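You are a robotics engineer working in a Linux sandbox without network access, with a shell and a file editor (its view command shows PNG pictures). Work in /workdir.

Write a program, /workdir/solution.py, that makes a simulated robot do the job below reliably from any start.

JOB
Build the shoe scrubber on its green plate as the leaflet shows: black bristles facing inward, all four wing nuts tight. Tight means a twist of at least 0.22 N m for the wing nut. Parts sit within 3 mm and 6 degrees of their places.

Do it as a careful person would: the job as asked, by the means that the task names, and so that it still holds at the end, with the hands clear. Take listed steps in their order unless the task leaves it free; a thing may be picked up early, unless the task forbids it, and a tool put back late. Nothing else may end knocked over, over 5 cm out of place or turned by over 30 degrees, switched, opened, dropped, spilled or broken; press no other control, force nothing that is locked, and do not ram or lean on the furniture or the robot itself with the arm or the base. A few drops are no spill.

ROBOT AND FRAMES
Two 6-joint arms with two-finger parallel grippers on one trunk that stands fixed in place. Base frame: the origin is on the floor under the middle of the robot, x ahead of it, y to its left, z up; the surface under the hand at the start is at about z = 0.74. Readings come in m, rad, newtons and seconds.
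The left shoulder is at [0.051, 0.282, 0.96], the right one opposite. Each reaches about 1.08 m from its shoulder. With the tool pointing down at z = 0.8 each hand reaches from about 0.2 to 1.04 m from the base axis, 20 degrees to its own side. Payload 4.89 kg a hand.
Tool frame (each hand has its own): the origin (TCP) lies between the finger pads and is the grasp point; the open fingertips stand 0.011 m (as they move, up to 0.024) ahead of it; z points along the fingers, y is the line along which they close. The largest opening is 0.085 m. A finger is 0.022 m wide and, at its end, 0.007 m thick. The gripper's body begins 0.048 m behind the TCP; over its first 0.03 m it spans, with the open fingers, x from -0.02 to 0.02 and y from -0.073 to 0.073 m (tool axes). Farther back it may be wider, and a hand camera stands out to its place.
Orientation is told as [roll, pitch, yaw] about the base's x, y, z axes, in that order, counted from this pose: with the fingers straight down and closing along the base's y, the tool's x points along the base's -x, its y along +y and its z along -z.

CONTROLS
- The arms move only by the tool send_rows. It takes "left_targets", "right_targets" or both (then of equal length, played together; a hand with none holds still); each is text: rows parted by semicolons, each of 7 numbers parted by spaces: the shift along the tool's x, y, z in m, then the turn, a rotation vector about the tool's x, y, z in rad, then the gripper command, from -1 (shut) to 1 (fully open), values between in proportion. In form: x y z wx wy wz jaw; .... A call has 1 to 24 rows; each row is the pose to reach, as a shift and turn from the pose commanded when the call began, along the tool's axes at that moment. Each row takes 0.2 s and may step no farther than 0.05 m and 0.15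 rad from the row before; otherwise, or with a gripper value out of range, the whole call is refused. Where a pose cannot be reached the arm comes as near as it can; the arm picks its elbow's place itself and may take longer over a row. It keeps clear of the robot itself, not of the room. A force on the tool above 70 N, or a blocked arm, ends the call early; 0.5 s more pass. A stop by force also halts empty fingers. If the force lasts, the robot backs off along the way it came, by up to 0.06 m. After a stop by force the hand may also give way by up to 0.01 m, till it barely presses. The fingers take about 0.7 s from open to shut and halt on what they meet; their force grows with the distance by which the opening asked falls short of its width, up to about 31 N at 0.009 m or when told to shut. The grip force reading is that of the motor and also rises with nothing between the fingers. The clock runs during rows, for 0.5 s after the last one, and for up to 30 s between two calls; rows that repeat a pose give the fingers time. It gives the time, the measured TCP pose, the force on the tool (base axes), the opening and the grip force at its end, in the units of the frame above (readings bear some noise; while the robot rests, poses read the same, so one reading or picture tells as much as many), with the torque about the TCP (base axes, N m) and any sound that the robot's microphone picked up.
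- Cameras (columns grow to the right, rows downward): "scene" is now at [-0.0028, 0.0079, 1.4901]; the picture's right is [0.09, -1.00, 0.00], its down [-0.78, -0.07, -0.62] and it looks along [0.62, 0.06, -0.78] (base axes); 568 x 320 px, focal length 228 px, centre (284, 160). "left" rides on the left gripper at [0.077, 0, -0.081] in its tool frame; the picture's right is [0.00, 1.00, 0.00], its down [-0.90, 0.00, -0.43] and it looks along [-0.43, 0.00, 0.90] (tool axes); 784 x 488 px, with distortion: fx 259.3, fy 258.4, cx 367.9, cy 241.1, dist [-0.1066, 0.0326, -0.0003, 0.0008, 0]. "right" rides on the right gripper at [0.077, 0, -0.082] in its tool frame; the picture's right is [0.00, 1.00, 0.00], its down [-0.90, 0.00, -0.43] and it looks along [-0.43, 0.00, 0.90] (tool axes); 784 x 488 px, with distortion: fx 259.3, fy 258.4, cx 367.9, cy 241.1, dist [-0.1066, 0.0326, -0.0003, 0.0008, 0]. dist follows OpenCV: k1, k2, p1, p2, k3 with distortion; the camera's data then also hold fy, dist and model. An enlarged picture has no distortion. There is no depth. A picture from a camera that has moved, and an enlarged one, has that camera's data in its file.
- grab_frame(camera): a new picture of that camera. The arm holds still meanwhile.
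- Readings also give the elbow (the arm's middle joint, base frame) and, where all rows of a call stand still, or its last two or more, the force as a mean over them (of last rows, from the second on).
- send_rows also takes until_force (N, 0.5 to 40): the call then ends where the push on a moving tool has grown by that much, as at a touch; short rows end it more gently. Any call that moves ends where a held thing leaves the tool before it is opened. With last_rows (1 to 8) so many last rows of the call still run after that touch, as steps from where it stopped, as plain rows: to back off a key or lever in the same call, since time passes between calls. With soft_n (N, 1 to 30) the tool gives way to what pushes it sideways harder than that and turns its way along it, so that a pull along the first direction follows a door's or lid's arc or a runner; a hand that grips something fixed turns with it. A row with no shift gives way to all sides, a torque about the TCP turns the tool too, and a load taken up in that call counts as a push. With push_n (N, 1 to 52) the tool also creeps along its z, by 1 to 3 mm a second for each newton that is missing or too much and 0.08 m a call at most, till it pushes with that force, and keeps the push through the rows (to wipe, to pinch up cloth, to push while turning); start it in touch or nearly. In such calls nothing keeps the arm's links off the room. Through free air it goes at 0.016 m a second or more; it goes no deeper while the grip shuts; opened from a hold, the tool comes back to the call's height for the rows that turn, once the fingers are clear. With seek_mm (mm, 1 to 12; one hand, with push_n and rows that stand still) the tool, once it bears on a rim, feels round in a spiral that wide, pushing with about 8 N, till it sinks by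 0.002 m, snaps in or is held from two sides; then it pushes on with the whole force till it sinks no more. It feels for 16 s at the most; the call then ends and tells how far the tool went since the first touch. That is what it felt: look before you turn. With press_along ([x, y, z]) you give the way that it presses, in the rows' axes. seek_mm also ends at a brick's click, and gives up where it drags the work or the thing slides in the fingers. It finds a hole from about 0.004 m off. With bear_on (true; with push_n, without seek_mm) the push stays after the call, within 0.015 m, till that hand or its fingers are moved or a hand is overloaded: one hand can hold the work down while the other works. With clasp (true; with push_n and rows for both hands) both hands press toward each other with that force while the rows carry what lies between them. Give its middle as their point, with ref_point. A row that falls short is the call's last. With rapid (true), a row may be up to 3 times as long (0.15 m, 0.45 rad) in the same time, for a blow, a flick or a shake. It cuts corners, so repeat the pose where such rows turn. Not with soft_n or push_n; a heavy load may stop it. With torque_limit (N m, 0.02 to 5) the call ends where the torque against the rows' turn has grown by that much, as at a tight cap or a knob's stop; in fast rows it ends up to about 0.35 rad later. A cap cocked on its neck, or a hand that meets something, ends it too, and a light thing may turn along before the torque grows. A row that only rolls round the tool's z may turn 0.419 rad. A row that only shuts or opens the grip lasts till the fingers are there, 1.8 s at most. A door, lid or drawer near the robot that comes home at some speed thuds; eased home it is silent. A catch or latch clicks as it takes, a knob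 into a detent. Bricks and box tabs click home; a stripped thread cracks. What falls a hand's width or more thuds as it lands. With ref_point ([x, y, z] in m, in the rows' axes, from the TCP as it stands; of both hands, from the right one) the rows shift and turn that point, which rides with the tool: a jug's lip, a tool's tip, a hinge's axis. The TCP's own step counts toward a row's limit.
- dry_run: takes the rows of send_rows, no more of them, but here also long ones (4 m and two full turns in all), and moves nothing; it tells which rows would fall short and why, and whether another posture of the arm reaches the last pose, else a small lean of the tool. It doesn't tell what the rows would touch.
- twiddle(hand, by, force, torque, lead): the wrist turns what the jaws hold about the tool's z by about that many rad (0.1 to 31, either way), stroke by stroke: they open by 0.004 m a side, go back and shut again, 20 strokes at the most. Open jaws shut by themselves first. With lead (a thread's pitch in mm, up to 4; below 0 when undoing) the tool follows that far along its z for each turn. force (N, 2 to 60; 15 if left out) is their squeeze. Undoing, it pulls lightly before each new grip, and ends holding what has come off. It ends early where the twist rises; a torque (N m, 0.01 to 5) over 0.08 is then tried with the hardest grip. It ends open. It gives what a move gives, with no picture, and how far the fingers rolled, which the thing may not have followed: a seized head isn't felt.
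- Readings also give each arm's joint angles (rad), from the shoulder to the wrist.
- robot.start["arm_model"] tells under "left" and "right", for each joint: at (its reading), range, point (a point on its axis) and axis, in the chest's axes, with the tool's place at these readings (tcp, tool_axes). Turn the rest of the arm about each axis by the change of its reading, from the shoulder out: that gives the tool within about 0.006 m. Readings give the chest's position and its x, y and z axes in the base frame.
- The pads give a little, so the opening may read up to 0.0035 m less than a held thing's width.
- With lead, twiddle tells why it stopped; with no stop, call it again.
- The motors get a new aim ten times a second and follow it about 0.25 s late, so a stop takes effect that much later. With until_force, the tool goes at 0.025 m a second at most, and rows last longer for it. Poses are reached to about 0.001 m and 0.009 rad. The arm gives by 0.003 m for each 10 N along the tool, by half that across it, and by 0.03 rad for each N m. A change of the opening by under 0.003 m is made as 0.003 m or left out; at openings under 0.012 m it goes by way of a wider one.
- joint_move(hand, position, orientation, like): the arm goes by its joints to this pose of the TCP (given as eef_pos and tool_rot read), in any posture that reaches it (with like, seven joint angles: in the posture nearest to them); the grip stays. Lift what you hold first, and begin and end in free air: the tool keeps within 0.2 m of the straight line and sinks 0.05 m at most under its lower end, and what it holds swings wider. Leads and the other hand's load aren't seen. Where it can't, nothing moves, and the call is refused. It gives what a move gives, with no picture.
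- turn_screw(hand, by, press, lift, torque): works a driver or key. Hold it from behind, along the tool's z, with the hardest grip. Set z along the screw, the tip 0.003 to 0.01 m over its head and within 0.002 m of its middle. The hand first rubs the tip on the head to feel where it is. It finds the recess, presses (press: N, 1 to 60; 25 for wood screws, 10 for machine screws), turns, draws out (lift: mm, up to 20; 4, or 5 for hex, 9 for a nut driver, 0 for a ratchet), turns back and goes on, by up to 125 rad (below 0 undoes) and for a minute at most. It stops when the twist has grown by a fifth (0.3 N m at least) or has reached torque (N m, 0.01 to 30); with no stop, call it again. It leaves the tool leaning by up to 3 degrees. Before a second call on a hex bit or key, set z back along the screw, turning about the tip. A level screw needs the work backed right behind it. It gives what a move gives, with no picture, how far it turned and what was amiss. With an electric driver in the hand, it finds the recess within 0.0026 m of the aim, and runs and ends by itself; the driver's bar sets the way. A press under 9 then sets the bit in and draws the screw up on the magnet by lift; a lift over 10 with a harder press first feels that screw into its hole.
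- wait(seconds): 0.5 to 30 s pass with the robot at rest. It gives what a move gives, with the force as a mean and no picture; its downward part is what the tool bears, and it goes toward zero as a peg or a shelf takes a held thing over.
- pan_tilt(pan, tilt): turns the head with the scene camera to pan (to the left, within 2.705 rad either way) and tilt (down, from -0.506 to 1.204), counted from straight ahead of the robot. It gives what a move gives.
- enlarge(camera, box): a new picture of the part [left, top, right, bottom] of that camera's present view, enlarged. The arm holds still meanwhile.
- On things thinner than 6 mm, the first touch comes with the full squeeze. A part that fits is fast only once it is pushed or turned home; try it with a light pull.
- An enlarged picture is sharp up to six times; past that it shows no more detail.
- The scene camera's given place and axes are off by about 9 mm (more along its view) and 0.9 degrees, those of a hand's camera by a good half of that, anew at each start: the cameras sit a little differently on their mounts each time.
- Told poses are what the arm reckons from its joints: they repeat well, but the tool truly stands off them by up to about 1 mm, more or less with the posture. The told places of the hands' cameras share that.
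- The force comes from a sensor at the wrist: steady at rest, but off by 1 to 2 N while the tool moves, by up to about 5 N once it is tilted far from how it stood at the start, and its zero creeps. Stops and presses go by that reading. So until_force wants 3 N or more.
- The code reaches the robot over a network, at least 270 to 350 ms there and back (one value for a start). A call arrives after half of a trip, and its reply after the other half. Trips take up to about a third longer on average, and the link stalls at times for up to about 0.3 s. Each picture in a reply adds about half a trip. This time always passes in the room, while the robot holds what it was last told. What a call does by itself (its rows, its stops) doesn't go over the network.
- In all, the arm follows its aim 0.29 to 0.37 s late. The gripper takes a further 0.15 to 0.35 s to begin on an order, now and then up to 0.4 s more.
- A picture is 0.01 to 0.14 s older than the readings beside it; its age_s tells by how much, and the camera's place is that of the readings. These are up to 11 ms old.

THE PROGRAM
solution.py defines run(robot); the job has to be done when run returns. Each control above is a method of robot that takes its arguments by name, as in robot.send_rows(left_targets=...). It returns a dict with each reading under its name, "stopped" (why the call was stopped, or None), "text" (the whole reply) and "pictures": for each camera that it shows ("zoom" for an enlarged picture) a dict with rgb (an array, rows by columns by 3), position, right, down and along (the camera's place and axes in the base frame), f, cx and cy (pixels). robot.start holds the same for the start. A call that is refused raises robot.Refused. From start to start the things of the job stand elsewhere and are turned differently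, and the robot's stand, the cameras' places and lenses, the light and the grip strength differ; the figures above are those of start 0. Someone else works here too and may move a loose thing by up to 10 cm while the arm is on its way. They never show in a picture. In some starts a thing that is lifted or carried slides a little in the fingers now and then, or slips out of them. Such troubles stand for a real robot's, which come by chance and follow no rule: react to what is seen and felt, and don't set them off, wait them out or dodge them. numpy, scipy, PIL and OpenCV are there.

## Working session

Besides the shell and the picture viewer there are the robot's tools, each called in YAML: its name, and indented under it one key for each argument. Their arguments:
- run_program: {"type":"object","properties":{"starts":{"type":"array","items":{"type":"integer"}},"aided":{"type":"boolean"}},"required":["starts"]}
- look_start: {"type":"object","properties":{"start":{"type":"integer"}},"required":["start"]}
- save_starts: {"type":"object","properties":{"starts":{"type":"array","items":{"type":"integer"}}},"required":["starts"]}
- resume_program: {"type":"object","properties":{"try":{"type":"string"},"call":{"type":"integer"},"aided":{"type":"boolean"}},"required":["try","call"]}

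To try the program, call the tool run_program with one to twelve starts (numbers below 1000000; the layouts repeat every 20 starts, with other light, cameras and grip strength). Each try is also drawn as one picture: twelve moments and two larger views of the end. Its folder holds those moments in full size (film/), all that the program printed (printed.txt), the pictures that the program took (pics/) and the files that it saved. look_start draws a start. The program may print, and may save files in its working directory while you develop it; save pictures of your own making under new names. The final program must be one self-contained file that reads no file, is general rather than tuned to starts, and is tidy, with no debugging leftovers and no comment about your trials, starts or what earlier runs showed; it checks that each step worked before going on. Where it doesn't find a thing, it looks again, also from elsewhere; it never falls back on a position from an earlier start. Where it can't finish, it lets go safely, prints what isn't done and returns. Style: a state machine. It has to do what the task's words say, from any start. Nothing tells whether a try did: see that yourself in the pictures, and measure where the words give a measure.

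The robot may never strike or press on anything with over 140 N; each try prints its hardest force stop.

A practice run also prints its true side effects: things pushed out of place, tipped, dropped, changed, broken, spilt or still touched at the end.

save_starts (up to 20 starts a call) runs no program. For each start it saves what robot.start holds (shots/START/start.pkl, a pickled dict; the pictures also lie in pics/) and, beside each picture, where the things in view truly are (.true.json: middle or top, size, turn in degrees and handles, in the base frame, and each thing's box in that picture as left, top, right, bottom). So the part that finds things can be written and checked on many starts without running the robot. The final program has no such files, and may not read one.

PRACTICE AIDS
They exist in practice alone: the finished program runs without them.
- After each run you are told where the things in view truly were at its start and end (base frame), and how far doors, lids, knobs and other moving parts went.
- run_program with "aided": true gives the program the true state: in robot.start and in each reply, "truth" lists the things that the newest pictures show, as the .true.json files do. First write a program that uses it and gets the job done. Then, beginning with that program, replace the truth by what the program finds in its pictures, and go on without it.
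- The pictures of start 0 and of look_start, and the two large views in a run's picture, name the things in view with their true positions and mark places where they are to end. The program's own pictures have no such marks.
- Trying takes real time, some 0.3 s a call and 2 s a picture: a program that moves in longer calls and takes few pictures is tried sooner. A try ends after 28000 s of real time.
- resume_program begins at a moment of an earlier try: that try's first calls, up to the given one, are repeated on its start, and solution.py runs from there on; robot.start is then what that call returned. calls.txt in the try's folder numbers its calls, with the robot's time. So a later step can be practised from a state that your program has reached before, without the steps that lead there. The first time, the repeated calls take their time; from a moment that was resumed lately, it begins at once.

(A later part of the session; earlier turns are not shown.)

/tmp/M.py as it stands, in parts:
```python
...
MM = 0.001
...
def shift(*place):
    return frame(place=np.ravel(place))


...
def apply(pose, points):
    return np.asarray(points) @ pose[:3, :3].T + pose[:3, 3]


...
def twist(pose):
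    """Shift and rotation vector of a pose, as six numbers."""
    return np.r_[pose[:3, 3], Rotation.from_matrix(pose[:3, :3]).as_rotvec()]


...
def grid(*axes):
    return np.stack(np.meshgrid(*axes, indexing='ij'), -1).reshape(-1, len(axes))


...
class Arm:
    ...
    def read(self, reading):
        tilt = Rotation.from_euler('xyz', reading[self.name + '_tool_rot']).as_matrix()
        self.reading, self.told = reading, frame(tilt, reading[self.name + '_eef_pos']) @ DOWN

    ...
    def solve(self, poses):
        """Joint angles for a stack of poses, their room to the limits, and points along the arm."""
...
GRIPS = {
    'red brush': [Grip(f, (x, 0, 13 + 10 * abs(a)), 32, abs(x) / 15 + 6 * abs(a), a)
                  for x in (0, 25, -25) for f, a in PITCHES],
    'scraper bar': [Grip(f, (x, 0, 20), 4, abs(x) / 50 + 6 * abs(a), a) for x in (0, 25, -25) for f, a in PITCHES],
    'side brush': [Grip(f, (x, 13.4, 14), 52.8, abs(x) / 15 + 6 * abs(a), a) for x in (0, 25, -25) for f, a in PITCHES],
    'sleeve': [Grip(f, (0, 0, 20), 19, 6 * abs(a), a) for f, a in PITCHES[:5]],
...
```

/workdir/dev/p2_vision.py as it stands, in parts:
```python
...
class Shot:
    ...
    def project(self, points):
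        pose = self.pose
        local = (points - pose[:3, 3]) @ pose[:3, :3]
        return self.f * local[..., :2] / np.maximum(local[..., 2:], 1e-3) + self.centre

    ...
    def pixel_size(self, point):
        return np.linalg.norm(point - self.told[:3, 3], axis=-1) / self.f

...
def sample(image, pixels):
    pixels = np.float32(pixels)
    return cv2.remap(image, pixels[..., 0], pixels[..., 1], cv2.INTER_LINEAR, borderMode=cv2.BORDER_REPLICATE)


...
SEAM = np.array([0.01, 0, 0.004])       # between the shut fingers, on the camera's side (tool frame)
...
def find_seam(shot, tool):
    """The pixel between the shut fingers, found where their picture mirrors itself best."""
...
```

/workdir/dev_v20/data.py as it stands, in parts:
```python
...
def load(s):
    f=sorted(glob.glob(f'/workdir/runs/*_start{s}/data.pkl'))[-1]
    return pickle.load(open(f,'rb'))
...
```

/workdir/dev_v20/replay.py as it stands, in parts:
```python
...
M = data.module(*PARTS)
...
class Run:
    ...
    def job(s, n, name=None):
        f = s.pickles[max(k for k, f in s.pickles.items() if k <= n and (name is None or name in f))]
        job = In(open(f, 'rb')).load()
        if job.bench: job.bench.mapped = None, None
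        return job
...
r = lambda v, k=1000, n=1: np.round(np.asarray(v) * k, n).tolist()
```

```bash
cd /workdir; sed -n 270,520p dev/p5_job.py; cat dev/dbg.py
```

```text
    def shove(self):
        """Pushes a part that the jaws can't get round out into the open."""
        thing = self.thing
        self.picks += 1
        ways = [(price + self.chance.uniform(0, 4 * thing.failures), arm, start, end)
                for arm in self.arms for price, start, end in self.bench.shoves(arm, thing) if np.isfinite(price)]
        if not ways:
            raise Trouble('there is no room to get at the %s' % thing.kind)
        _, arm, start, end = min(ways, key=lambda way: way[0])
        self.arm = arm
        arm.set_jaws(LEAST_OPENING)
        self.bench.travel(arm, start)
        arm.feel(end, force=8)
        thing.pose = shift((arm.pose - start)[:3, 3] * 0.9) @ thing.pose
        thing.failures += 1
        arm.line(shift(0.04 * Z) @ arm.aim)
        return self.inspect

    def pick(self):
        """Checks from just above that the part is still there, then takes it."""
        arm, thing, grip, bench = self.arm, self.thing, self.grip, self.bench
        self.picks += 1
        hold = grip.pose @ about(grip.point, self.lean * X)
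        up = upward(thing.pose @ hold)
        above = shift(0.05 * up) @ thing.pose @ hold
        opening = bench.opening_for(thing.pose @ hold, grip.width + 0.02 * abs(self.lean), thing)
        wide = np.isfinite(bench.hand_price(above[None], FULL_OPENING, 0, None)[0])
        arm.set_jaws(FULL_OPENING if wide else opening)
        bench.travel(arm, above)
        pose, quality = settle(thing.kind, thing.pose, [arm.shoot(thing.corners, 0.01)],
                               screens_of(self.others(thing)), (0.0015, 0.0015, 0.0004, 0.01, 0.01, 0.02))
        if quality < 0.45 or gap(pose, thing.pose)[0] > 0.004:
            raise Trouble('the %s has moved' % thing.kind)
        thing.pose, tool = pose, pose @ hold
        arm.set_jaws(opening)
        if arm.feel(shift(0.04 * up) @ tool, tool) and (arm.pose - tool)[2, 3] > 0.002:
            raise Trouble('the fingers met something on the way to the %s' % thing.kind)
        self.take(arm, thing, grip)
        bench.things.remove(thing)
        self.seat = self.seat_of(thing, PROUD[thing.kind])
        if self.seat and grip in GRIPS['wing nut']:
            return self.tighten
        if arm.feel(shift(0.015 * Z) @ arm.aim, force=12):
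            raise Trouble('the %s does not come up' % thing.kind)
        return self.carry

    def take(self, arm, thing, grip):
        """Shuts the jaws on a part, which centres it and turns it flat to the pads."""
        arm.set_jaws(0)
        if not max(grip.width - 0.005, 0.4 * grip.width) < arm.width < grip.width + 0.003:
            arm.set_jaws(grip.width + SLACKS[-2])
            raise Trouble('the jaws did not shut on the %s as they should' % thing.kind)
        off = apply(inverse(arm.pose) @ thing.pose @ grip.pose, grip.point) - grip.point
        arm.held, arm.grip, arm.in_hand = thing, grip, shift(off * (1, 0, 1)) @ inverse(grip.pose)

    def carry(self):
        """Decides where the part in the hand goes."""
        arm, kind = self.arm, self.arm.held.kind
        _, state, self.goal = self.onward(arm, kind, arm.grip, arm.in_hand, self.outlets(arm, kind))
        if not state:
            self.bench.shunned += self.bench.free_places(3)
            raise Trouble('there is no place for the %s' % kind)
        return state

    def release(self, arm):
        """Counts the part in the hand among the things on the table again."""
        arm.held.pose = arm.pose @ arm.in_hand
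        self.bench.things.append(arm.held)
        arm.held = None

    def let_go(self, arm):
        """Opens the jaws as far as there is room and draws the hand up."""
        arm.set_jaws(self.bench.opening_for(arm.pose, arm.grip.width))
        self.release(arm)
        arm.line(shift(0.04 * upward(arm.pose)) @ arm.aim)

    def set_down(self):
        """Puts the part on the bare table, to be taken anew."""
        arm = self.arm
        self.bench.shunned.append(self.goal[:3, 3])
        self.bench.travel(arm, overhead(arm, self.goal @ inverse(arm.in_hand)))
        doubt = 0.008 if self.measure_held(arm) else 0.03
        tool = self.goal @ inverse(arm.in_hand)
        arm.line(at_height(tool, arm.aim[2, 3] - 0.01))
        if not arm.feel(shift(-0.012 * Z) @ tool) or (arm.pose - tool)[2, 3] > doubt or arm.width < NOTHING:
            raise Trouble('the %s did not meet the table' % arm.held.kind)
        self.bench.shunned.pop()
        self.let_go(arm)
        return self.choose

    def hand_over(self):
        """The other hand takes a tipped part by its upright grip."""
        giver, thing, bench = self.arm, self.arm.held, self.bench
        taker = bench.other(giver)
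        bench.travel(giver, self.goal @ inverse(giver.in_hand))
        self.measure_held(giver)
        thing.pose, outlets = giver.pose @ giver.in_hand, self.outlets(taker, thing.kind)
        options = [(grip.price + bench.rate(taker, (pose @ grip.pose)[None], grip.width)[0]
                    + self.onward(taker, thing.kind, grip, inverse(grip.pose), outlets)[0], grip, pose)
                   for grip in GRIPS[thing.kind] for pose in [thing.pose @ same for same in ALIKE[thing.kind]]
                   if np.linalg.norm(apply(pose @ grip.pose, grip.point) - apply(giver.pose, giver.grip.point)) > 0.07]
        price, grip, thing.pose = min(options, key=lambda option: option[0], default=(np.inf, None, thing.pose))
        if np.isinf(price):
            raise Trouble('the other hand cannot take the %s' % thing.kind)
        bench.travel(taker, thing.pose @ grip.pose @ shift(-0.06 * Z), alone=False)
        taker.set_jaws(FULL_OPENING)
        thing.pose, share = fit(thing.shape, thing.pose, [taker.shoot(thing.corners, 0.01)], (0.0015,) * 3 + (0.02,) * 3,
                                screens=[(gripper_outline(round(giver.width / MM)), giver.pose)])
        if share < 0.4:
            raise Trouble('the other hand does not see the %s' % thing.kind)
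        taker.set_jaws(grip.width + SLACKS[0])
        if taker.feel(thing.pose @ grip.pose @ shift(-0.04 * Z), thing.pose @ grip.pose):
            raise Trouble('the other hand met something')
        self.take(taker, thing, grip)
        giver.held, self.arm = None, taker
        giver.set_jaws(giver.grip.width + SLACKS[0])
        giver.line(giver.aim @ shift(-0.06 * Z))
        bench.park(giver)
        return self.carry

    # ------------------------------------------------------------ states: building in

    def sight(self, arm):
        """From just over the seat, measures the part in the hand and the plate with the same camera."""
        plate, goal = self.plate, self.goal
        inward = goal[:3, 1] * np.copysign(0.03, goal[:3, 1] @ (plate.pose - goal)[:3, 3])
        self.bench.travel(arm, overhead(arm, shift(inward * (arm.held.kind not in SMALL)) @ goal @ inverse(arm.in_hand)))
        if not self.measure_held(arm):
            raise Trouble('the %s is not made out in the hand' % arm.held.kind)
        wide, screens = arm.shoot(plate.corners), screens_of(self.built)
        pose, share = fit(plate.shape, plate.pose, [wide], (0.002, 0.002, 0.0005, 1e-5, 1e-5, 0.01), screens=screens)
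        if share < 0.35:
            raise Trouble('the plate is not where it was')
        posts = apply(pose, MARKS)
        away = np.linalg.norm((posts - (goal if arm.held.kind in SMALL else wide.pose)[:3, 3])[:, :2], axis=1)
        post = posts[np.argmin(away + ~wide.sees(posts + 0.2 * MM * Z, screens))]
        pose, _ = fit(plate.shape, pose, [arm.shoot([post, post - 0.012 * Z], 0.008)],
                      (0.0007, 0.0007, 0.0001, 1e-5, 1e-5, 1e-5), screens=screens, reaches=(1, 0.7, 0.5, 0.3, 0.3))
        self.goal = pose @ inverse(plate.pose) @ goal
        self.move_plate(frame(pose[:3, :3], (*pose[:2, 3], TABLE)))

    def insert(self):
        """Lowers the part over its pins or studs, by feel; where it sticks, lifts it and tries a little aside."""
        arm, kind = self.arm, self.arm.held.kind
        self.seat = seat = min(self.open_seats, key=lambda seat: gap(self.plate.pose @ seat.pose, self.goal)[0])
        for nudge in SEAT_NUDGES:
            self.sight(arm)
            tool = self.goal @ inverse(arm.in_hand) @ shift(nudge)
            if self.bench.ease(arm, tool[None])[0] < 0:
                break
            arm.line(overhead(arm, tool))
            below = shift(-0.004 * Z) @ tool
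            touched = arm.feel(*(shift(0, 0, seat.drop + k * MM) @ tool for k in range(3, -5, -1)), below)
            if kind in SMALL and (arm.pose - tool)[2, 3] > seat.drop - 0.004:
                arm.seek()
                below = frame(below[:3, :3], (*arm.pose[:2, 3], below[2, 3]))
            if PROUD[kind] < (arm.pose - tool)[2, 3] < seat.drop - 0.004 and arm.width > NOTHING:
                touched = arm.feel(below, force=8)
            down = touched and (arm.pose - tool)[2, 3] < PROUD[kind]
            if down and kind == 'wing nut' and arm.width > NOTHING:
                return self.tighten
            if down or arm.width < NOTHING or arm.feel(overhead(arm, arm.aim), force=10):
                self.let_go(arm)
                return self.verify
        raise Trouble('the %s does not go home' % kind)

    def tighten(self):
        """Runs the nut down by half turns of the wrist, then turns it in small steps till it is tight."""
        arm = self.arm
        floor = (self.plate.pose @ self.seat.pose @ inverse(arm.in_hand))[2, 3]
        axis, zero = arm.pose[:2, 3], arm.torque[2]
        self.release(arm)
        for _ in range(MOST_STROKES):
            if arm.spin > 0.5:
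                height = max(floor, arm.pose[2, 3])
                arm.set_jaws(0.05)
                arm.roll(-PI, 0.4)
                arm.aim, zero = arm.pose, arm.torque[2]
                arm.send([frame(arm.aim[:3, :3], (*axis, height))] * 2, [0.05, 0])
                if not 0.012 < arm.width < 0.024:
                    raise Trouble('the jaws have lost the wing nut')
            start = arm.pose
            stopped = arm.roll(PI / 2 - arm.spin, 0.25, push_n=4, torque_limit=0.15)
            axis = (start + arm.pose)[:2, 3] / 2
            for _ in range(10 if stopped else 0):
                arm.roll(0.08, 0.05)
                if arm.torque[2] - zero > TIGHT:
                    self.thing.pose = self.plate.pose @ self.seat.pose
                    arm.set_jaws(0.05)
                    arm.aim = arm.pose
                    arm.line(shift(0.04 * Z) @ arm.aim)
                    return self.verify
        raise Trouble('the wing nut does not come tight')

    def verify(self):
        """Checks in a picture that the part sits as the leaflet shows."""
        arm, thing, shots = self.arm, self.thing, []
        spins = ALL_TURNS[:12] if thing.kind == 'wing nut' else ALL_TURNS[:1]
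        for yaw in (0.8, -0.8):
            if self.bench.view_from(arm, thing.middle, 0.19 + thing.shape.radius, turn(yaw * Z) @ DOWN, 0.4):
                shots.append(arm.shoot(thing.corners, 0.03))
            pose, quality = max((settle(thing.kind, thing.pose @ spin, shots, screens_of(self.others(thing)),
                                        (0.002, 0.002, 0.002, 0.03, 0.03, 0.1)) for spin in spins),
                                key=lambda pair: pair[1])
            if quality > 0.45 and self.seat.takes(Thing(thing.kind, pose), self.plate.pose):
                thing.pose = pose
                self.build_in(thing, self.seat)
                return self.choose
        raise Trouble('the %s is not home' % thing.kind)

    # ------------------------------------------------------------ states: trouble and the end

    def recover(self):
        """Brings the hands clear by feel, puts aside what they hold, and has everything looked at anew."""
        if self.uncalibrated:
            return self.finish if self.spent else self.locate
        self.stale = self.put_aside = True
        if self.thing:
            self.thing.failures += 1
        for arm in sorted(self.arms, key=lambda arm: bool(arm.held)):
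            arm.send([arm.aim] * 3)
            if arm.width < NOTHING:
                arm.held = None
            if not arm.held and gap(arm.pose, arm.park)[0] > 0.02:
                if arm.opening == 0:
                    arm.set_jaws(arm.width + SLACKS[-2])
                arm.feel(arm.aim @ shift(-0.03 * Z), force=10)
            if arm.feel(overhead(arm, arm.aim), force=12) and arm.held:
                self.let_go(arm)
        return self.carry if self.arm and self.arm.held else self.choose

    def finish(self):
        """Lets go of anything still held, takes the hands away and tells how far the job has come."""
        for arm in self.arms:
            with suppress(Trouble, self.robot.Refused):
                if arm.held:
                    arm.feel(shift((TABLE - arm.aim[2, 3]) * Z) @ arm.aim)
                    self.let_go(arm)
                if self.bench:
                    self.bench.park(arm)
        missing = [seat.kind for seat in self.seats if not seat.thing]
        print('Not done: ' + ', '.join(missing) if missing else 'The shoe scrubber is built.')


def run(robot):
    Job(robot).run()


# ======================================================================= development only
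import pickle, time, traceback, os, resource
LOG = open('log.txt', 'w', buffering=1)
def log(*a): print(*a, file=LOG)
def r(v, k=1000, n=1): return np.round(np.asarray(v) * k, n).tolist()
class Spy:
    def __init__(s, robot): s.r, s.n, s.truth, s.start, s.Refused, s.clock, s.pics = robot, 0, [], robot.start, robot.Refused, 0, 0
    def __getattr__(s, name):
        def call(**k):
            s.n += 1
            out = getattr(s.r, name)(**k)
            s.truth = out.get('truth') or s.truth; s.clock = out.get('clock', s.clock)
            if name == 'send_rows':
                h = 'left' if 'left_targets' in k else 'right'
                opts = {a: b for a, b in k.items() if 'targets' not in a}
                if set(opts) - {'until_force'} or (out['stopped'] and 'as much as was asked' not in out['stopped']):
                    log('    #%d' % s.n, h[0], opts, 'pos', r(out[h + '_eef_pos']), 'F', out[h + '_ft_force'], 'T', out[h + '_torque'], 'w', r(out[h + '_width']), (out['stopped'] or '')[11:70])
                if 'seek_mm' in k: log('      ', out['text'].split('clock')[0][:300], out['text'][-200:].replace('\n', ' | '))
                snd = [l for l in out['text'].split('\n') if 'sound' in l.lower() or 'heard' in l.lower()]
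                if snd: log('    #%d' % s.n, snd)
            return out
        return call
NAMES = {'red brush': 'red bottom brush', 'side brush': 'black side brush', 'sleeve': 'spacer sleeve', 'plate': 'green scrubber plate'}
def vs(kind, pose):
    c = apply(pose, SHAPES[kind].middle)
    T = [t for t in SPY.truth if t['name'] == NAMES.get(kind, kind)]
    out = 'at %s tilt %.0f' % (r(c, 1000, 0), np.degrees(np.arccos(np.clip(pose[2, 2], -1, 1))))
    if T:
        t = min(T, key=lambda t: np.linalg.norm(c - t['centre']))
        out += ' err %s true tilt %d' % (r(c - t['centre']), t['tilt'])
    return out
def wrap(owner, name, after):
    get = (lambda: owner[name]) if isinstance(owner, dict) else (lambda: getattr(owner, name))
    f = get()
    def g(*a, **k):
        out = f(*a, **k); after(out, *a, **k); return out
    g.__name__ = f.__name__
    owner.__setitem__(name, g) if isinstance(owner, dict) else setattr(owner, name, g)
def overlay(tag, shot, items):
    im = cv2.resize(np.uint8(shot.rgb), None, fx=1, fy=1)
    for shape, pose in items:
        p, n, w, _ = outline(shape, pose, shot)
        for q, nn in zip(shot.project(p), n):
            t = np.array([nn[1], -nn[0]]) * 1.5
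            cv2.line(im, tuple(np.int32((q - t) * 16)), tuple(np.int32((q + t) * 16)), (0, 255, 0), 1, cv2.LINE_AA, 4)
    cv2.imwrite('o_%04d_%s.jpg' % (SPY.n, tag), im[..., ::-1])
LAST = {}
wrap(Arm, 'shoot', lambda out, arm, *a, **k: LAST.update(shot=out))
wrap(globals(), 'calibrate', lambda out, cam, shots, plate, *a: log('  calibrate', len(shots), 'fix', r(twist(cam.fix)), r(twist(out[0])), 'misfit', r(out[1], 1000, 2)))
wrap(globals(), 'find_seam', lambda out, shot, tool: log('  seam', r((out - shot.project(apply(tool, SEAM)))[0] * shot.pixel_size(apply(tool, SEAM)), 1000, 2)))
def _ex(out, thing, shots, known):
    log('  examine', thing.kind, 'q %.2f' % out[1], 'moved', r(gap(thing.pose, out[0])[0]), vs(thing.kind, out[0]))
    if shots: overlay('examine', shots[-1], [(thing.shape, out[0])])
wrap(globals(), 'examine', _ex)
def _se(out, kind, pose, shots, screens, doubt=None):
    if doubt is not None and (kind != 'wing nut' or out[1] > 0.6):
        log('  settle', kind, 'q %.2f' % out[1], 'moved', r((out[0] - pose)[:3, 3]), vs(kind, out[0]))
        if shots: overlay('settle', shots[-1], [(SHAPES[kind], out[0])])
wrap(globals(), 'settle', _se)
def _fit(out, shape, pose, shots, doubt, axes=None, screens=(), reaches=None):
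    LAST['share'] = out[1]; LAST['best'] = max(LAST.get('best', 0), out[1])
    if shape is SHAPES['plate']:
        log('  plate share %.2f' % out[1], 'moved', r(twist(out[0] @ inverse(pose))[5:]), r((out[0] - pose)[:3, 3]), vs('plate', out[0]))
        if len(shots) == 1: overlay('plate', shots[0], [(shape, out[0])])
wrap(globals(), 'fit', _fit)
wrap(Arm, 'shoot', lambda *a, **k: LAST.update(best=0))
def _mh(out, job, arm, *a):
    log('  held', out, 'share %.2f' % LAST['best'], 'off', r(twist(arm.in_hand @ arm.grip.pose @ shift(arm.grip.point)) - np.r_[arm.grip.point, 0, 0, 0]), 'w', r(arm.width), vs(arm.held.kind, arm.pose @ arm.in_hand))
    overlay('held', LAST['shot'], [(arm.held.shape, arm.pose @ arm.in_hand)])
wrap(Job, 'measure_held', _mh)
def _bp(out, job, thing):
    log('  plan', thing.kind, r(thing.middle, 1000, 0), 'price %.1f' % out[0], *([out[1].name, 'spare' * (out[2] not in GRIPS[thing.kind]), 'tool z', r((out[3] @ out[2].pose)[:3, 2], 1, 2), 'lean', out[4]] if len(out) > 1 else []))
wrap(Job, 'best_pick', _bp)
def _sv(out, job):
    log('  room', {k: r(v) for k, v in vars(job.bench.room).items()})
    for t in job.bench.things: log('   ', t.kind, vs(t.kind, t.pose))
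wrap(Job, 'survey', _sv)
_feel = Arm.feel
def feel(arm, *goals, **k):
    a = r(twist(inverse(goals[-1]) @ arm.pose)); out = _feel(arm, *goals, **k); log('  feel from', a, 'to', r(twist(inverse(goals[-1]) @ arm.pose)), out, r(arm.force, 1)); return out
Arm.feel = feel
wrap(Arm, 'set_jaws', lambda out, arm, o: log('  jaws', r(o), r(arm.width)))
SHARED = list(SHAPES.values()) + [g for d in (GRIPS, SPARE_GRIPS) for v in d.values() for g in v]
INDEX = {id(o): k for k, o in enumerate(SHARED)}
class Out(pickle.Pickler):
    def persistent_id(s, o):
        if o is SPY: return 'robot'
        if isinstance(o, type) and globals().get(o.__name__) is o: return o.__name__
        if isinstance(o, Terrain): return 'none'
        return INDEX.get(id(o))
class In(pickle.Unpickler):
    def persistent_load(s, k): return SPY if k == 'robot' else None if k == 'none' else globals()[k] if isinstance(k, str) else SHARED[k]
def entered(name):
    f = getattr(Job, name)
    def g(job):
        log('%s #%d t=%.0f cpu=%.0f mem=%d' % (name, SPY.n, SPY.clock, time.process_time(), resource.getrusage(0).ru_maxrss // 1024))
        if name in SAVE:
            for a in job.arms: a.reading = {k: v for k, v in a.reading.items() if k not in ('pictures', 'truth')}
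            keep, job.overview = job.overview, job.overview if job.surveys == 0 else None
            for a in job.arms + [job]:
                c = a.head if a is job else a.camera
                c.lens = dict(c.lens, rgb=np.broadcast_to(np.uint8(0), c.lens['rgb'].shape[:2] + (0,)))
            Out(open('s_%04d_%s.pkl' % (SPY.n, name), 'wb')).dump(job); job.overview = keep
        if name in STOP:
            STOP[name] -= 1
            if STOP[name] < 0: raise SystemExit
        try: return f(job)
        except (Trouble, SPY.Refused) as t: log('  TROUBLE', t); raise
    g.__name__ = name; setattr(Job, name, g)
SAVE = ('survey', 'choose', 'tighten', 'hand_over', 'insert', 'recover')
for _n in 'locate calibrate survey choose inspect shove pick carry set_down hand_over insert tighten verify recover finish'.split(): entered(_n)
def run(robot):
    global SPY
    SPY = Spy(robot)
    try:
        if RESUME:
            job = In(open(RESUME, 'rb')).load(); SPY.n = int(os.path.basename(RESUME).split('_')[1])
            if job.bench: job.bench.mapped = None, None
            first = getattr(job, RESUME.split('_', 3)[-1][:-4])
            def locate(): del job.locate; return first
            job.locate = locate
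        else: job = Job(SPY)
        job.run()
    except SystemExit: pass
    except Exception: log(traceback.format_exc()); print(traceback.format_exc()[-600:])
```

```bash
cd /workdir/dev; cat t21.py; cat t22.py; cat replay.py; cat t19.py; grep -n "def find_seam" -A 12 ../dev_v20/p2_vision.py; diff -rq ../dev_v20 . | grep -v "Only in"; nproc
```

```text
from replay import *
import sys
for name in sys.argv[1:]:
    R = Run(name); job = R.job(10000, 'survey') if 0 else R.job(min(R.pickles))
    nums = sorted(k for k in R.pics if k <= min(R.pickles))[1:]
    half = len(nums) // 2
    for arm, ks in zip(job.arms, (nums[:half], nums[half:])):
        was = M.twist(arm.camera.fix); arm.camera.fix = np.eye(4); arm.camera.bias = np.eye(4)
        fingers = R.shot(ks[0], arm, 0); shots = [R.shot(k, arm, 0.085) for k in ks[2:]]
        plate = M.rough_plate(R.shot(ks[1], arm, 0.085))
        plate, misfit = M.calibrate(arm.camera, shots, plate, fingers, fingers.tool)
        print(name, arm.name, len(shots), r(was), r(M.twist(arm.camera.fix)), r(misfit, 1000, 2), r(M.twist(plate)))
from replay import *
rows = []
for name in sorted(os.path.basename(d) for d in glob.glob('/workdir/runs/0[12][09]_start*') if glob.glob(d + '/s_*pkl') and int(os.path.basename(d)[:3]) >= 19):
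    R = Run(name); job = R.job(min(R.pickles))
    nums = sorted(k for k in R.pics if k <= min(R.pickles))[1:]
    if len(nums) < 10: continue
    for arm, k in zip(job.arms, (nums[0], nums[len(nums) // 2])):
        shot = R.shot(k, arm, 0)
        pts = M.SEAM + M.grid([0], np.arange(-360, 361) * 0.00005, np.linspace(-0.008, 0.008, 17))
        im = M.sample(shot.rgb, shot.project(M.apply(shot.tool, pts)).reshape(-1, 17, 2)).transpose(1, 0, 2)
        rows.append(im); rows.append(np.full((2, 721, 3), 255.))
data.save([np.vstack(rows)], 1)
print(len(rows) // 2)
"""Offline access to the pictures and pickles of a dev run."""
import glob, json, pickle, os, re, numpy as np, cv2, data
PARTS = 'p1_shapes p2_vision p2b_find p3_arm p4_plan p4b_bench p5_job'.split()
M = data.module(*PARTS)
SHARED = list(M.SHAPES.values()) + [g for d in (M.GRIPS, M.SPARE_GRIPS) for v in d.values() for g in v]
class In(pickle.Unpickler):
    def persistent_load(s, k): return None if k in ('robot', 'none') else getattr(M, k) if isinstance(k, str) else SHARED[k]
class Run:
    def __init__(s, name):
        s.dir = '/workdir/runs/' + name
        calls = [l.split() for l in open(s.dir + '/calls.txt')]
        nums = [int(c[0]) for c in calls if c[3] in ('enlarge', 'grab_frame')]
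        files = [f for f in sorted(glob.glob(s.dir + '/pics/*.png'), key=lambda f: int(os.path.basename(f).split('_')[0])) if not os.path.basename(f).startswith('000')]
        s.pics = dict(zip(nums[-len(files):], files))
        s.pickles = {int(os.path.basename(f).split('_')[1]): f for f in sorted(glob.glob(s.dir + '/s_*.pkl'))}
    def tagged(s, tag): return [int(os.path.basename(f).split('_')[1]) for f in sorted(glob.glob(s.dir + '/o_*_%s.jpg' % tag))]
    def job(s, n, name=None):
        f = s.pickles[max(k for k, f in s.pickles.items() if k <= n and (name is None or name in f))]
        job = In(open(f, 'rb')).load()
        if job.bench: job.bench.mapped = None, None
        return job
    def shot(s, n, arm, width=None):
        p = json.load(open(s.pics[n][:-3] + 'json')); p['rgb'] = cv2.imread(s.pics[n])[..., ::-1]
        shot = M.Shot(p, arm.camera)
        shot.tool = arm.camera.bias @ shot.told @ M.inverse(arm.mount)
        if width is not None: shot.screens = [(M.gripper_outline(round(width * 1000)), shot.tool)]
        return shot
r = lambda v, k=1000, n=1: np.round(np.asarray(v) * k, n).tolist()
from replay import *
D = pickle.load(open('/workdir/runs/021_start18/dry.pkl', 'rb'))
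R = Run('020_start38'); job = R.job(597, 'choose'); arm = job.arms[1]
P = np.array([p[-1] for p, t in D]); bad = np.array(['short' in t for p, t in D]); oth = np.array(['other arm' in t for p, t in D])
j, room, links = arm.solve(P)
balls = np.concatenate([links, M.carried(P, M.HAND_BALLS[:, :3])], 1); rad = np.r_[M.LINK_RADII, M.HAND_BALLS[:, 3]]
ok0 = (job.bench.ease(arm, P) > -0.5) | ~oth
hand = [0, 6, 7, 8, 9]
near = (np.linalg.norm((balls[:, hand] - arm.base)[..., :2], axis=2) - rad[hand]).min(1)
front = (balls[:, hand, 0] - rad[hand]).min(1)
print('n', len(P), 'bad', bad.sum())
for E in (2.75,):
  for N in (0.14, 0.16, 0.18, 0.2):
    for F in (0.08, 0.1, 0.12, 0.14):
        ok = ok0 & (j[:, 2] < E) & (near > N) & (front > F)
        print(E, N, F, 'missed', (ok & bad).sum(), 'lost', (~ok & ~bad).sum())
ok = ok0 & (j[:, 2] < 2.75) & (near > .16) & (front > .12)
for k in np.flatnonzero(ok & bad): print(r(P[k, :3, 3], 1000, 0), r(links[k, 0], 1000, 0), r(j[k], 1, 2), r(near[k]), r(front[k]), D[k][1][28:130])
205:def find_seam(shot, tool):
206-    """The pixel between the shut fingers, found where their picture mirrors itself best."""
207-    step = 0.05 * MM
208-    points = SEAM + grid([0], np.arange(-180, 181) * step, np.linspace(-0.008, 0.008, 17))
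209-    slope = np.diff(sample(shot.tones, shot.project(apply(tool, points)).reshape(-1, 17, 2)).mean((1, 2)))
210-    match = -np.convolve(slope, slope)[len(slope) - 101:len(slope) + 100]
211-    return shot.project(apply(tool, SEAM + (match.argmax() - 100) * step / 2 * Y))
212-
213-
214-def calibrate(camera, shots, plate, fingers, tool):
215-    """Finds the camera's true place from views of the plate and one of the shut fingers, taken at the pose tool.
216-
217-    Returns the plate's pose and the misfit.
Files ../dev_v20/p2_vision.py and ./p2_vision.py differ
2
```

```bash
cd /workdir/dev; python - <<'E'
import re
s = open('p2_vision.py').read()
a = s.index('def find_seam'); b = s.index('def calibrate')
s = s[:a] + '''def find_seam(shot, tool):
    """The pixel between the shut fingers: amid their grey pads, where the picture mirrors itself best."""
    step, reach = 0.05 * MM, 160
    points = SEAM + grid([0], np.arange(-2 * reach, 2 * reach + 1) * step, np.linspace(-0.008, 0.008, 17))
    tones = sample(shot.tones, shot.project(apply(tool, points)).reshape(-1, 17, 2)).mean((1, 2))
    windows = np.lib.stride_tricks.sliding_window_view(tones, 2 * reach + 1)
    pads = np.abs(np.abs(np.arange(-reach, reach + 1) * step) - 3.3 * MM) < 2.5 * MM
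    rough = np.argmax(windows[:, pads].mean(1) - windows[:, ~pads].mean(1))
    slopes = np.diff(windows)
    match = -np.sum(slopes * slopes[:, ::-1], 1) * (np.abs(np.arange(len(windows)) - rough) * step < MM)
    return shot.project(apply(tool, SEAM + (match.argmax() - reach) * step * Y))


''' + s[b:]
open('p2_vision.py', 'w').write(s)
E
cat > t23.py <<'E'
from replay import *
for name in sorted(os.path.basename(d) for d in glob.glob('/workdir/runs/0[12][09]_start*') if glob.glob(d + '/s_*pkl') and int(os.path.basename(d)[:3]) >= 19):
    R = Run(name); job = R.job(min(R.pickles))
    nums = sorted(k for k in R.pics if k <= min(R.pickles))[1:]
    if len(nums) < 10: continue
    out = []
    for arm, k in zip(job.arms, (nums[0], nums[len(nums) // 2])):
        shot = R.shot(k, arm, 0); p = M.apply(shot.tool, M.SEAM)
        a = r((M.find_seam(shot, shot.tool) - shot.project(p))[0] * shot.pixel_size(p), 1000, 2)
        arm.camera.fix = np.eye(4)
        b = r((M.find_seam(shot, shot.tool) - shot.project(p))[0] * shot.pixel_size(p), 1000, 2)
        out.append((a, b))
    print(name, out)
E
python t23.py; time python t21.py 020_start14 020_start40 020_start33
```

```text
019_start11 [(0.16, 2.58), (0.48, -3.27)]
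019_start15 [(-0.09, 1.39), (0.26, 6.46)]
019_start16 [(-0.25, -4.38), (-0.23, -2.46)]
019_start17 [(0.05, -3.2), (-0.11, -3.17)]
019_start20 [(0.49, -2.94), (0.0, 0.36)]
019_start21 [(0.11, -4.51), (-0.15, -1.95)]
019_start8 [(-0.44, -2.64), (0.16, -1.13)]
020_start14 [(0.0, -1.65), (-2.97, -5.25)]
020_start19 [(0.0, -1.65), (0.0, 0.66)]
020_start23 [(0.0, -2.38), (0.0, 0.05)]
020_start24 [(0.0, 3.55), (0.0, 3.24)]
020_start27 [(0.0, -7.21), (0.0, 2.33)]
020_start28 [(0.0, 3.24), (0.0, 1.94)]
020_start33 [(0.0, 0.46), (0.0, -2.8)]
020_start38 [(0.0, 0.93), (0.0, 2.53)]
020_start40 [(0.0, -5.05), (-0.05, -5.91)]
020_start14 left 6 [1.5, 1.8, 5.2, 2.0, 2.3, 10.7] [1.5, 1.8, 5.2, 2.1, 2.3, 10.8] 0.27 [588.1, -0.4, 741.1, 0.0, 0.0, 1534.0]
020_start14 right 6 [0.7, -4.2, -11.1, 6.3, 17.1, 6.0] [5.3, -4.1, -11.2, 6.7, 4.1, 0.2] 0.39 [590.5, -2.3, 740.2, 0.0, 0.0, 1534.0]
020_start40 left 6 [4.3, 1.8, 3.8, -3.8, 2.6, -2.6] [4.3, 1.8, 3.8, -3.9, 2.0, -1.7] 0.31 [612.7, 112.8, 741.0, 0.0, 0.0, 1527.5]
020_start40 right 6 [6.1, -1.9, 2.0, -9.0, -4.4, -3.8] [6.1, -1.9, 2.0, -9.0, -4.4, -3.9] 0.52 [612.0, 110.6, 739.8, 0.0, 0.0, 1526.6]
020_start33 left 6 [-1.3, 3.9, -6.3, -5.3, 8.4, 1.8] [-1.3, 3.9, -6.3, -5.3, 8.3, 1.8] 0.23 [702.0, 144.9, 740.6, 0.0, 0.0, 1589.8]
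020_start33 right 6 [3.0, 2.4, -1.3, 2.6, -3.4, -5.8] [2.9, 2.4, -1.3, 2.6, -3.4, -5.6] 0.37 [702.3, 143.5, 739.7, 0.0, 0.0, 1587.4]
real	0m5.011s
user	0m4.909s
sys	0m0.116s
```

```bash
cd /workdir/dev; cat > t24.py <<'E'
from replay import *
R = Run('020_start27'); job = R.job(100000, 'choose')
P = job.plate.pose; print(r(M.twist(P)), {k: r(v) for k, v in vars(job.bench.room).items()})
a = job.arms[0]; print(a.limits, a.upper, a.fore, a.knuckle, a.offset, a.tool, a.base)
g = M.GRIPS['wing nut'][0]
for seat in job.seats[-4:]:
    for arm in job.arms:
        T = P @ seat.pose @ g.pose
        out = []
        for dz in (0, 0.016, 0.041, 0.07):
            j, room, links = arm.solve((M.shift(0, 0, dz) @ T)[None]); out.append(round(j[0, 2], 2))
        print(arm.name, r(T[:3, 3]), out, bool(seat.thing))
E
python t24.py; python - <<'E'
import glob, json
for k in range(20):
    fs = glob.glob('/workdir/shots/%d/pics/*scene*.true.json' % k)
    if not fs: continue
    T = json.load(open(fs[0])); T = T['things'] if isinstance(T, dict) else T
    for t in T:
        if 'plate' in t['name']: print(k, t.get('centre') or t.get('middle'), {a: b for a, b in t.items() if a in ('turn', 'yaw', 'turn_deg')})
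E
```

```text
[796.4, 58.4, 740.0, 0.0, 0.0, 1616.4] {'right': -554.0, 'left': 662.0, 'front': 374.0, 'back': 1182.0, 'foot': 962.0, 'leaflet': [-142.0, 302.0]}
[[-2.96706  2.96706]
 [-1.65806  1.95477]
 [ 0.03491  2.86234]
 [-1.15192  4.76475]
 [-2.96706  2.96706]
 [-3.05433  3.05433]] 0.42507549988394355 0.3920416238183048 0.09993800414227125 -0.13397274 0.24204004791820993 [0.06   0.42   0.9602]
left [883.6, -30.8, 849.5] [np.float64(0.0), np.float64(0.0), np.float64(0.0), np.float64(0.0)] False
right [883.6, -30.8, 849.5] [np.float64(0.23), np.float64(0.16), np.float64(0.0), np.float64(0.0)] False
left [717.7, -38.3, 849.5] [np.float64(1.07), np.float64(1.06), np.float64(1.03), np.float64(0.99)] True
right [717.7, -38.3, 849.5] [np.float64(1.25), np.float64(1.24), np.float64(1.22), np.float64(1.18)] True
left [875.1, 155.0, 849.5] [np.float64(0.77), np.float64(0.75), np.float64(0.71), np.float64(0.66)] True
right [875.1, 155.0, 849.5] [np.float64(0.0), np.float64(0.0), np.float64(0.0), np.float64(0.0)] True
left [709.3, 147.5, 849.5] [np.float64(1.47), np.float64(1.46), np.float64(1.44), np.float64(1.4)] True
right [709.3, 147.5, 849.5] [np.float64(0.73), np.float64(0.71), np.float64(0.67), np.float64(0.62)] True
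0 [0.612, 0.112, 0.789] {'yaw': -92.0}
1 [0.61, 0.006, 0.789] {'yaw': -91.0}
2 [0.691, 0.067, 0.789] {'yaw': 3.0}
3 [0.636, 0.057, 0.789] {'yaw': -84.0}
4 [0.696, 0.111, 0.789] {'yaw': -6.0}
5 [0.735, -0.046, 0.789] {'yaw': -91.0}
6 [0.57, 0.006, 0.789] {'yaw': -92.0}
7 [0.797, 0.059, 0.789] {'yaw': -87.0}
8 [0.658, 0.005, 0.789] {'yaw': -84.0}
9 [0.731, 0.067, 0.789] {'yaw': -1.0}
10 [0.698, 0.042, 0.789] {'yaw': -90.0}
11 [0.757, -0.009, 0.789] {'yaw': -179.0}
12 [0.687, 0.051, 0.789] {'yaw': -91.0}
13 [0.702, 0.144, 0.789] {'yaw': -89.0}
14 [0.588, -0.001, 0.789] {'yaw': -92.0}
15 [0.661, 0.002, 0.789] {'yaw': -86.0}
16 [0.602, 0.053, 0.789] {'yaw': -93.0}
17 [0.622, 0.155, 0.789] {'yaw': -90.0}
18 [0.607, -0.046, 0.789] {'yaw': 165.0}
19 [0.615, 0.111, 0.789] {'yaw': -173.0}
```

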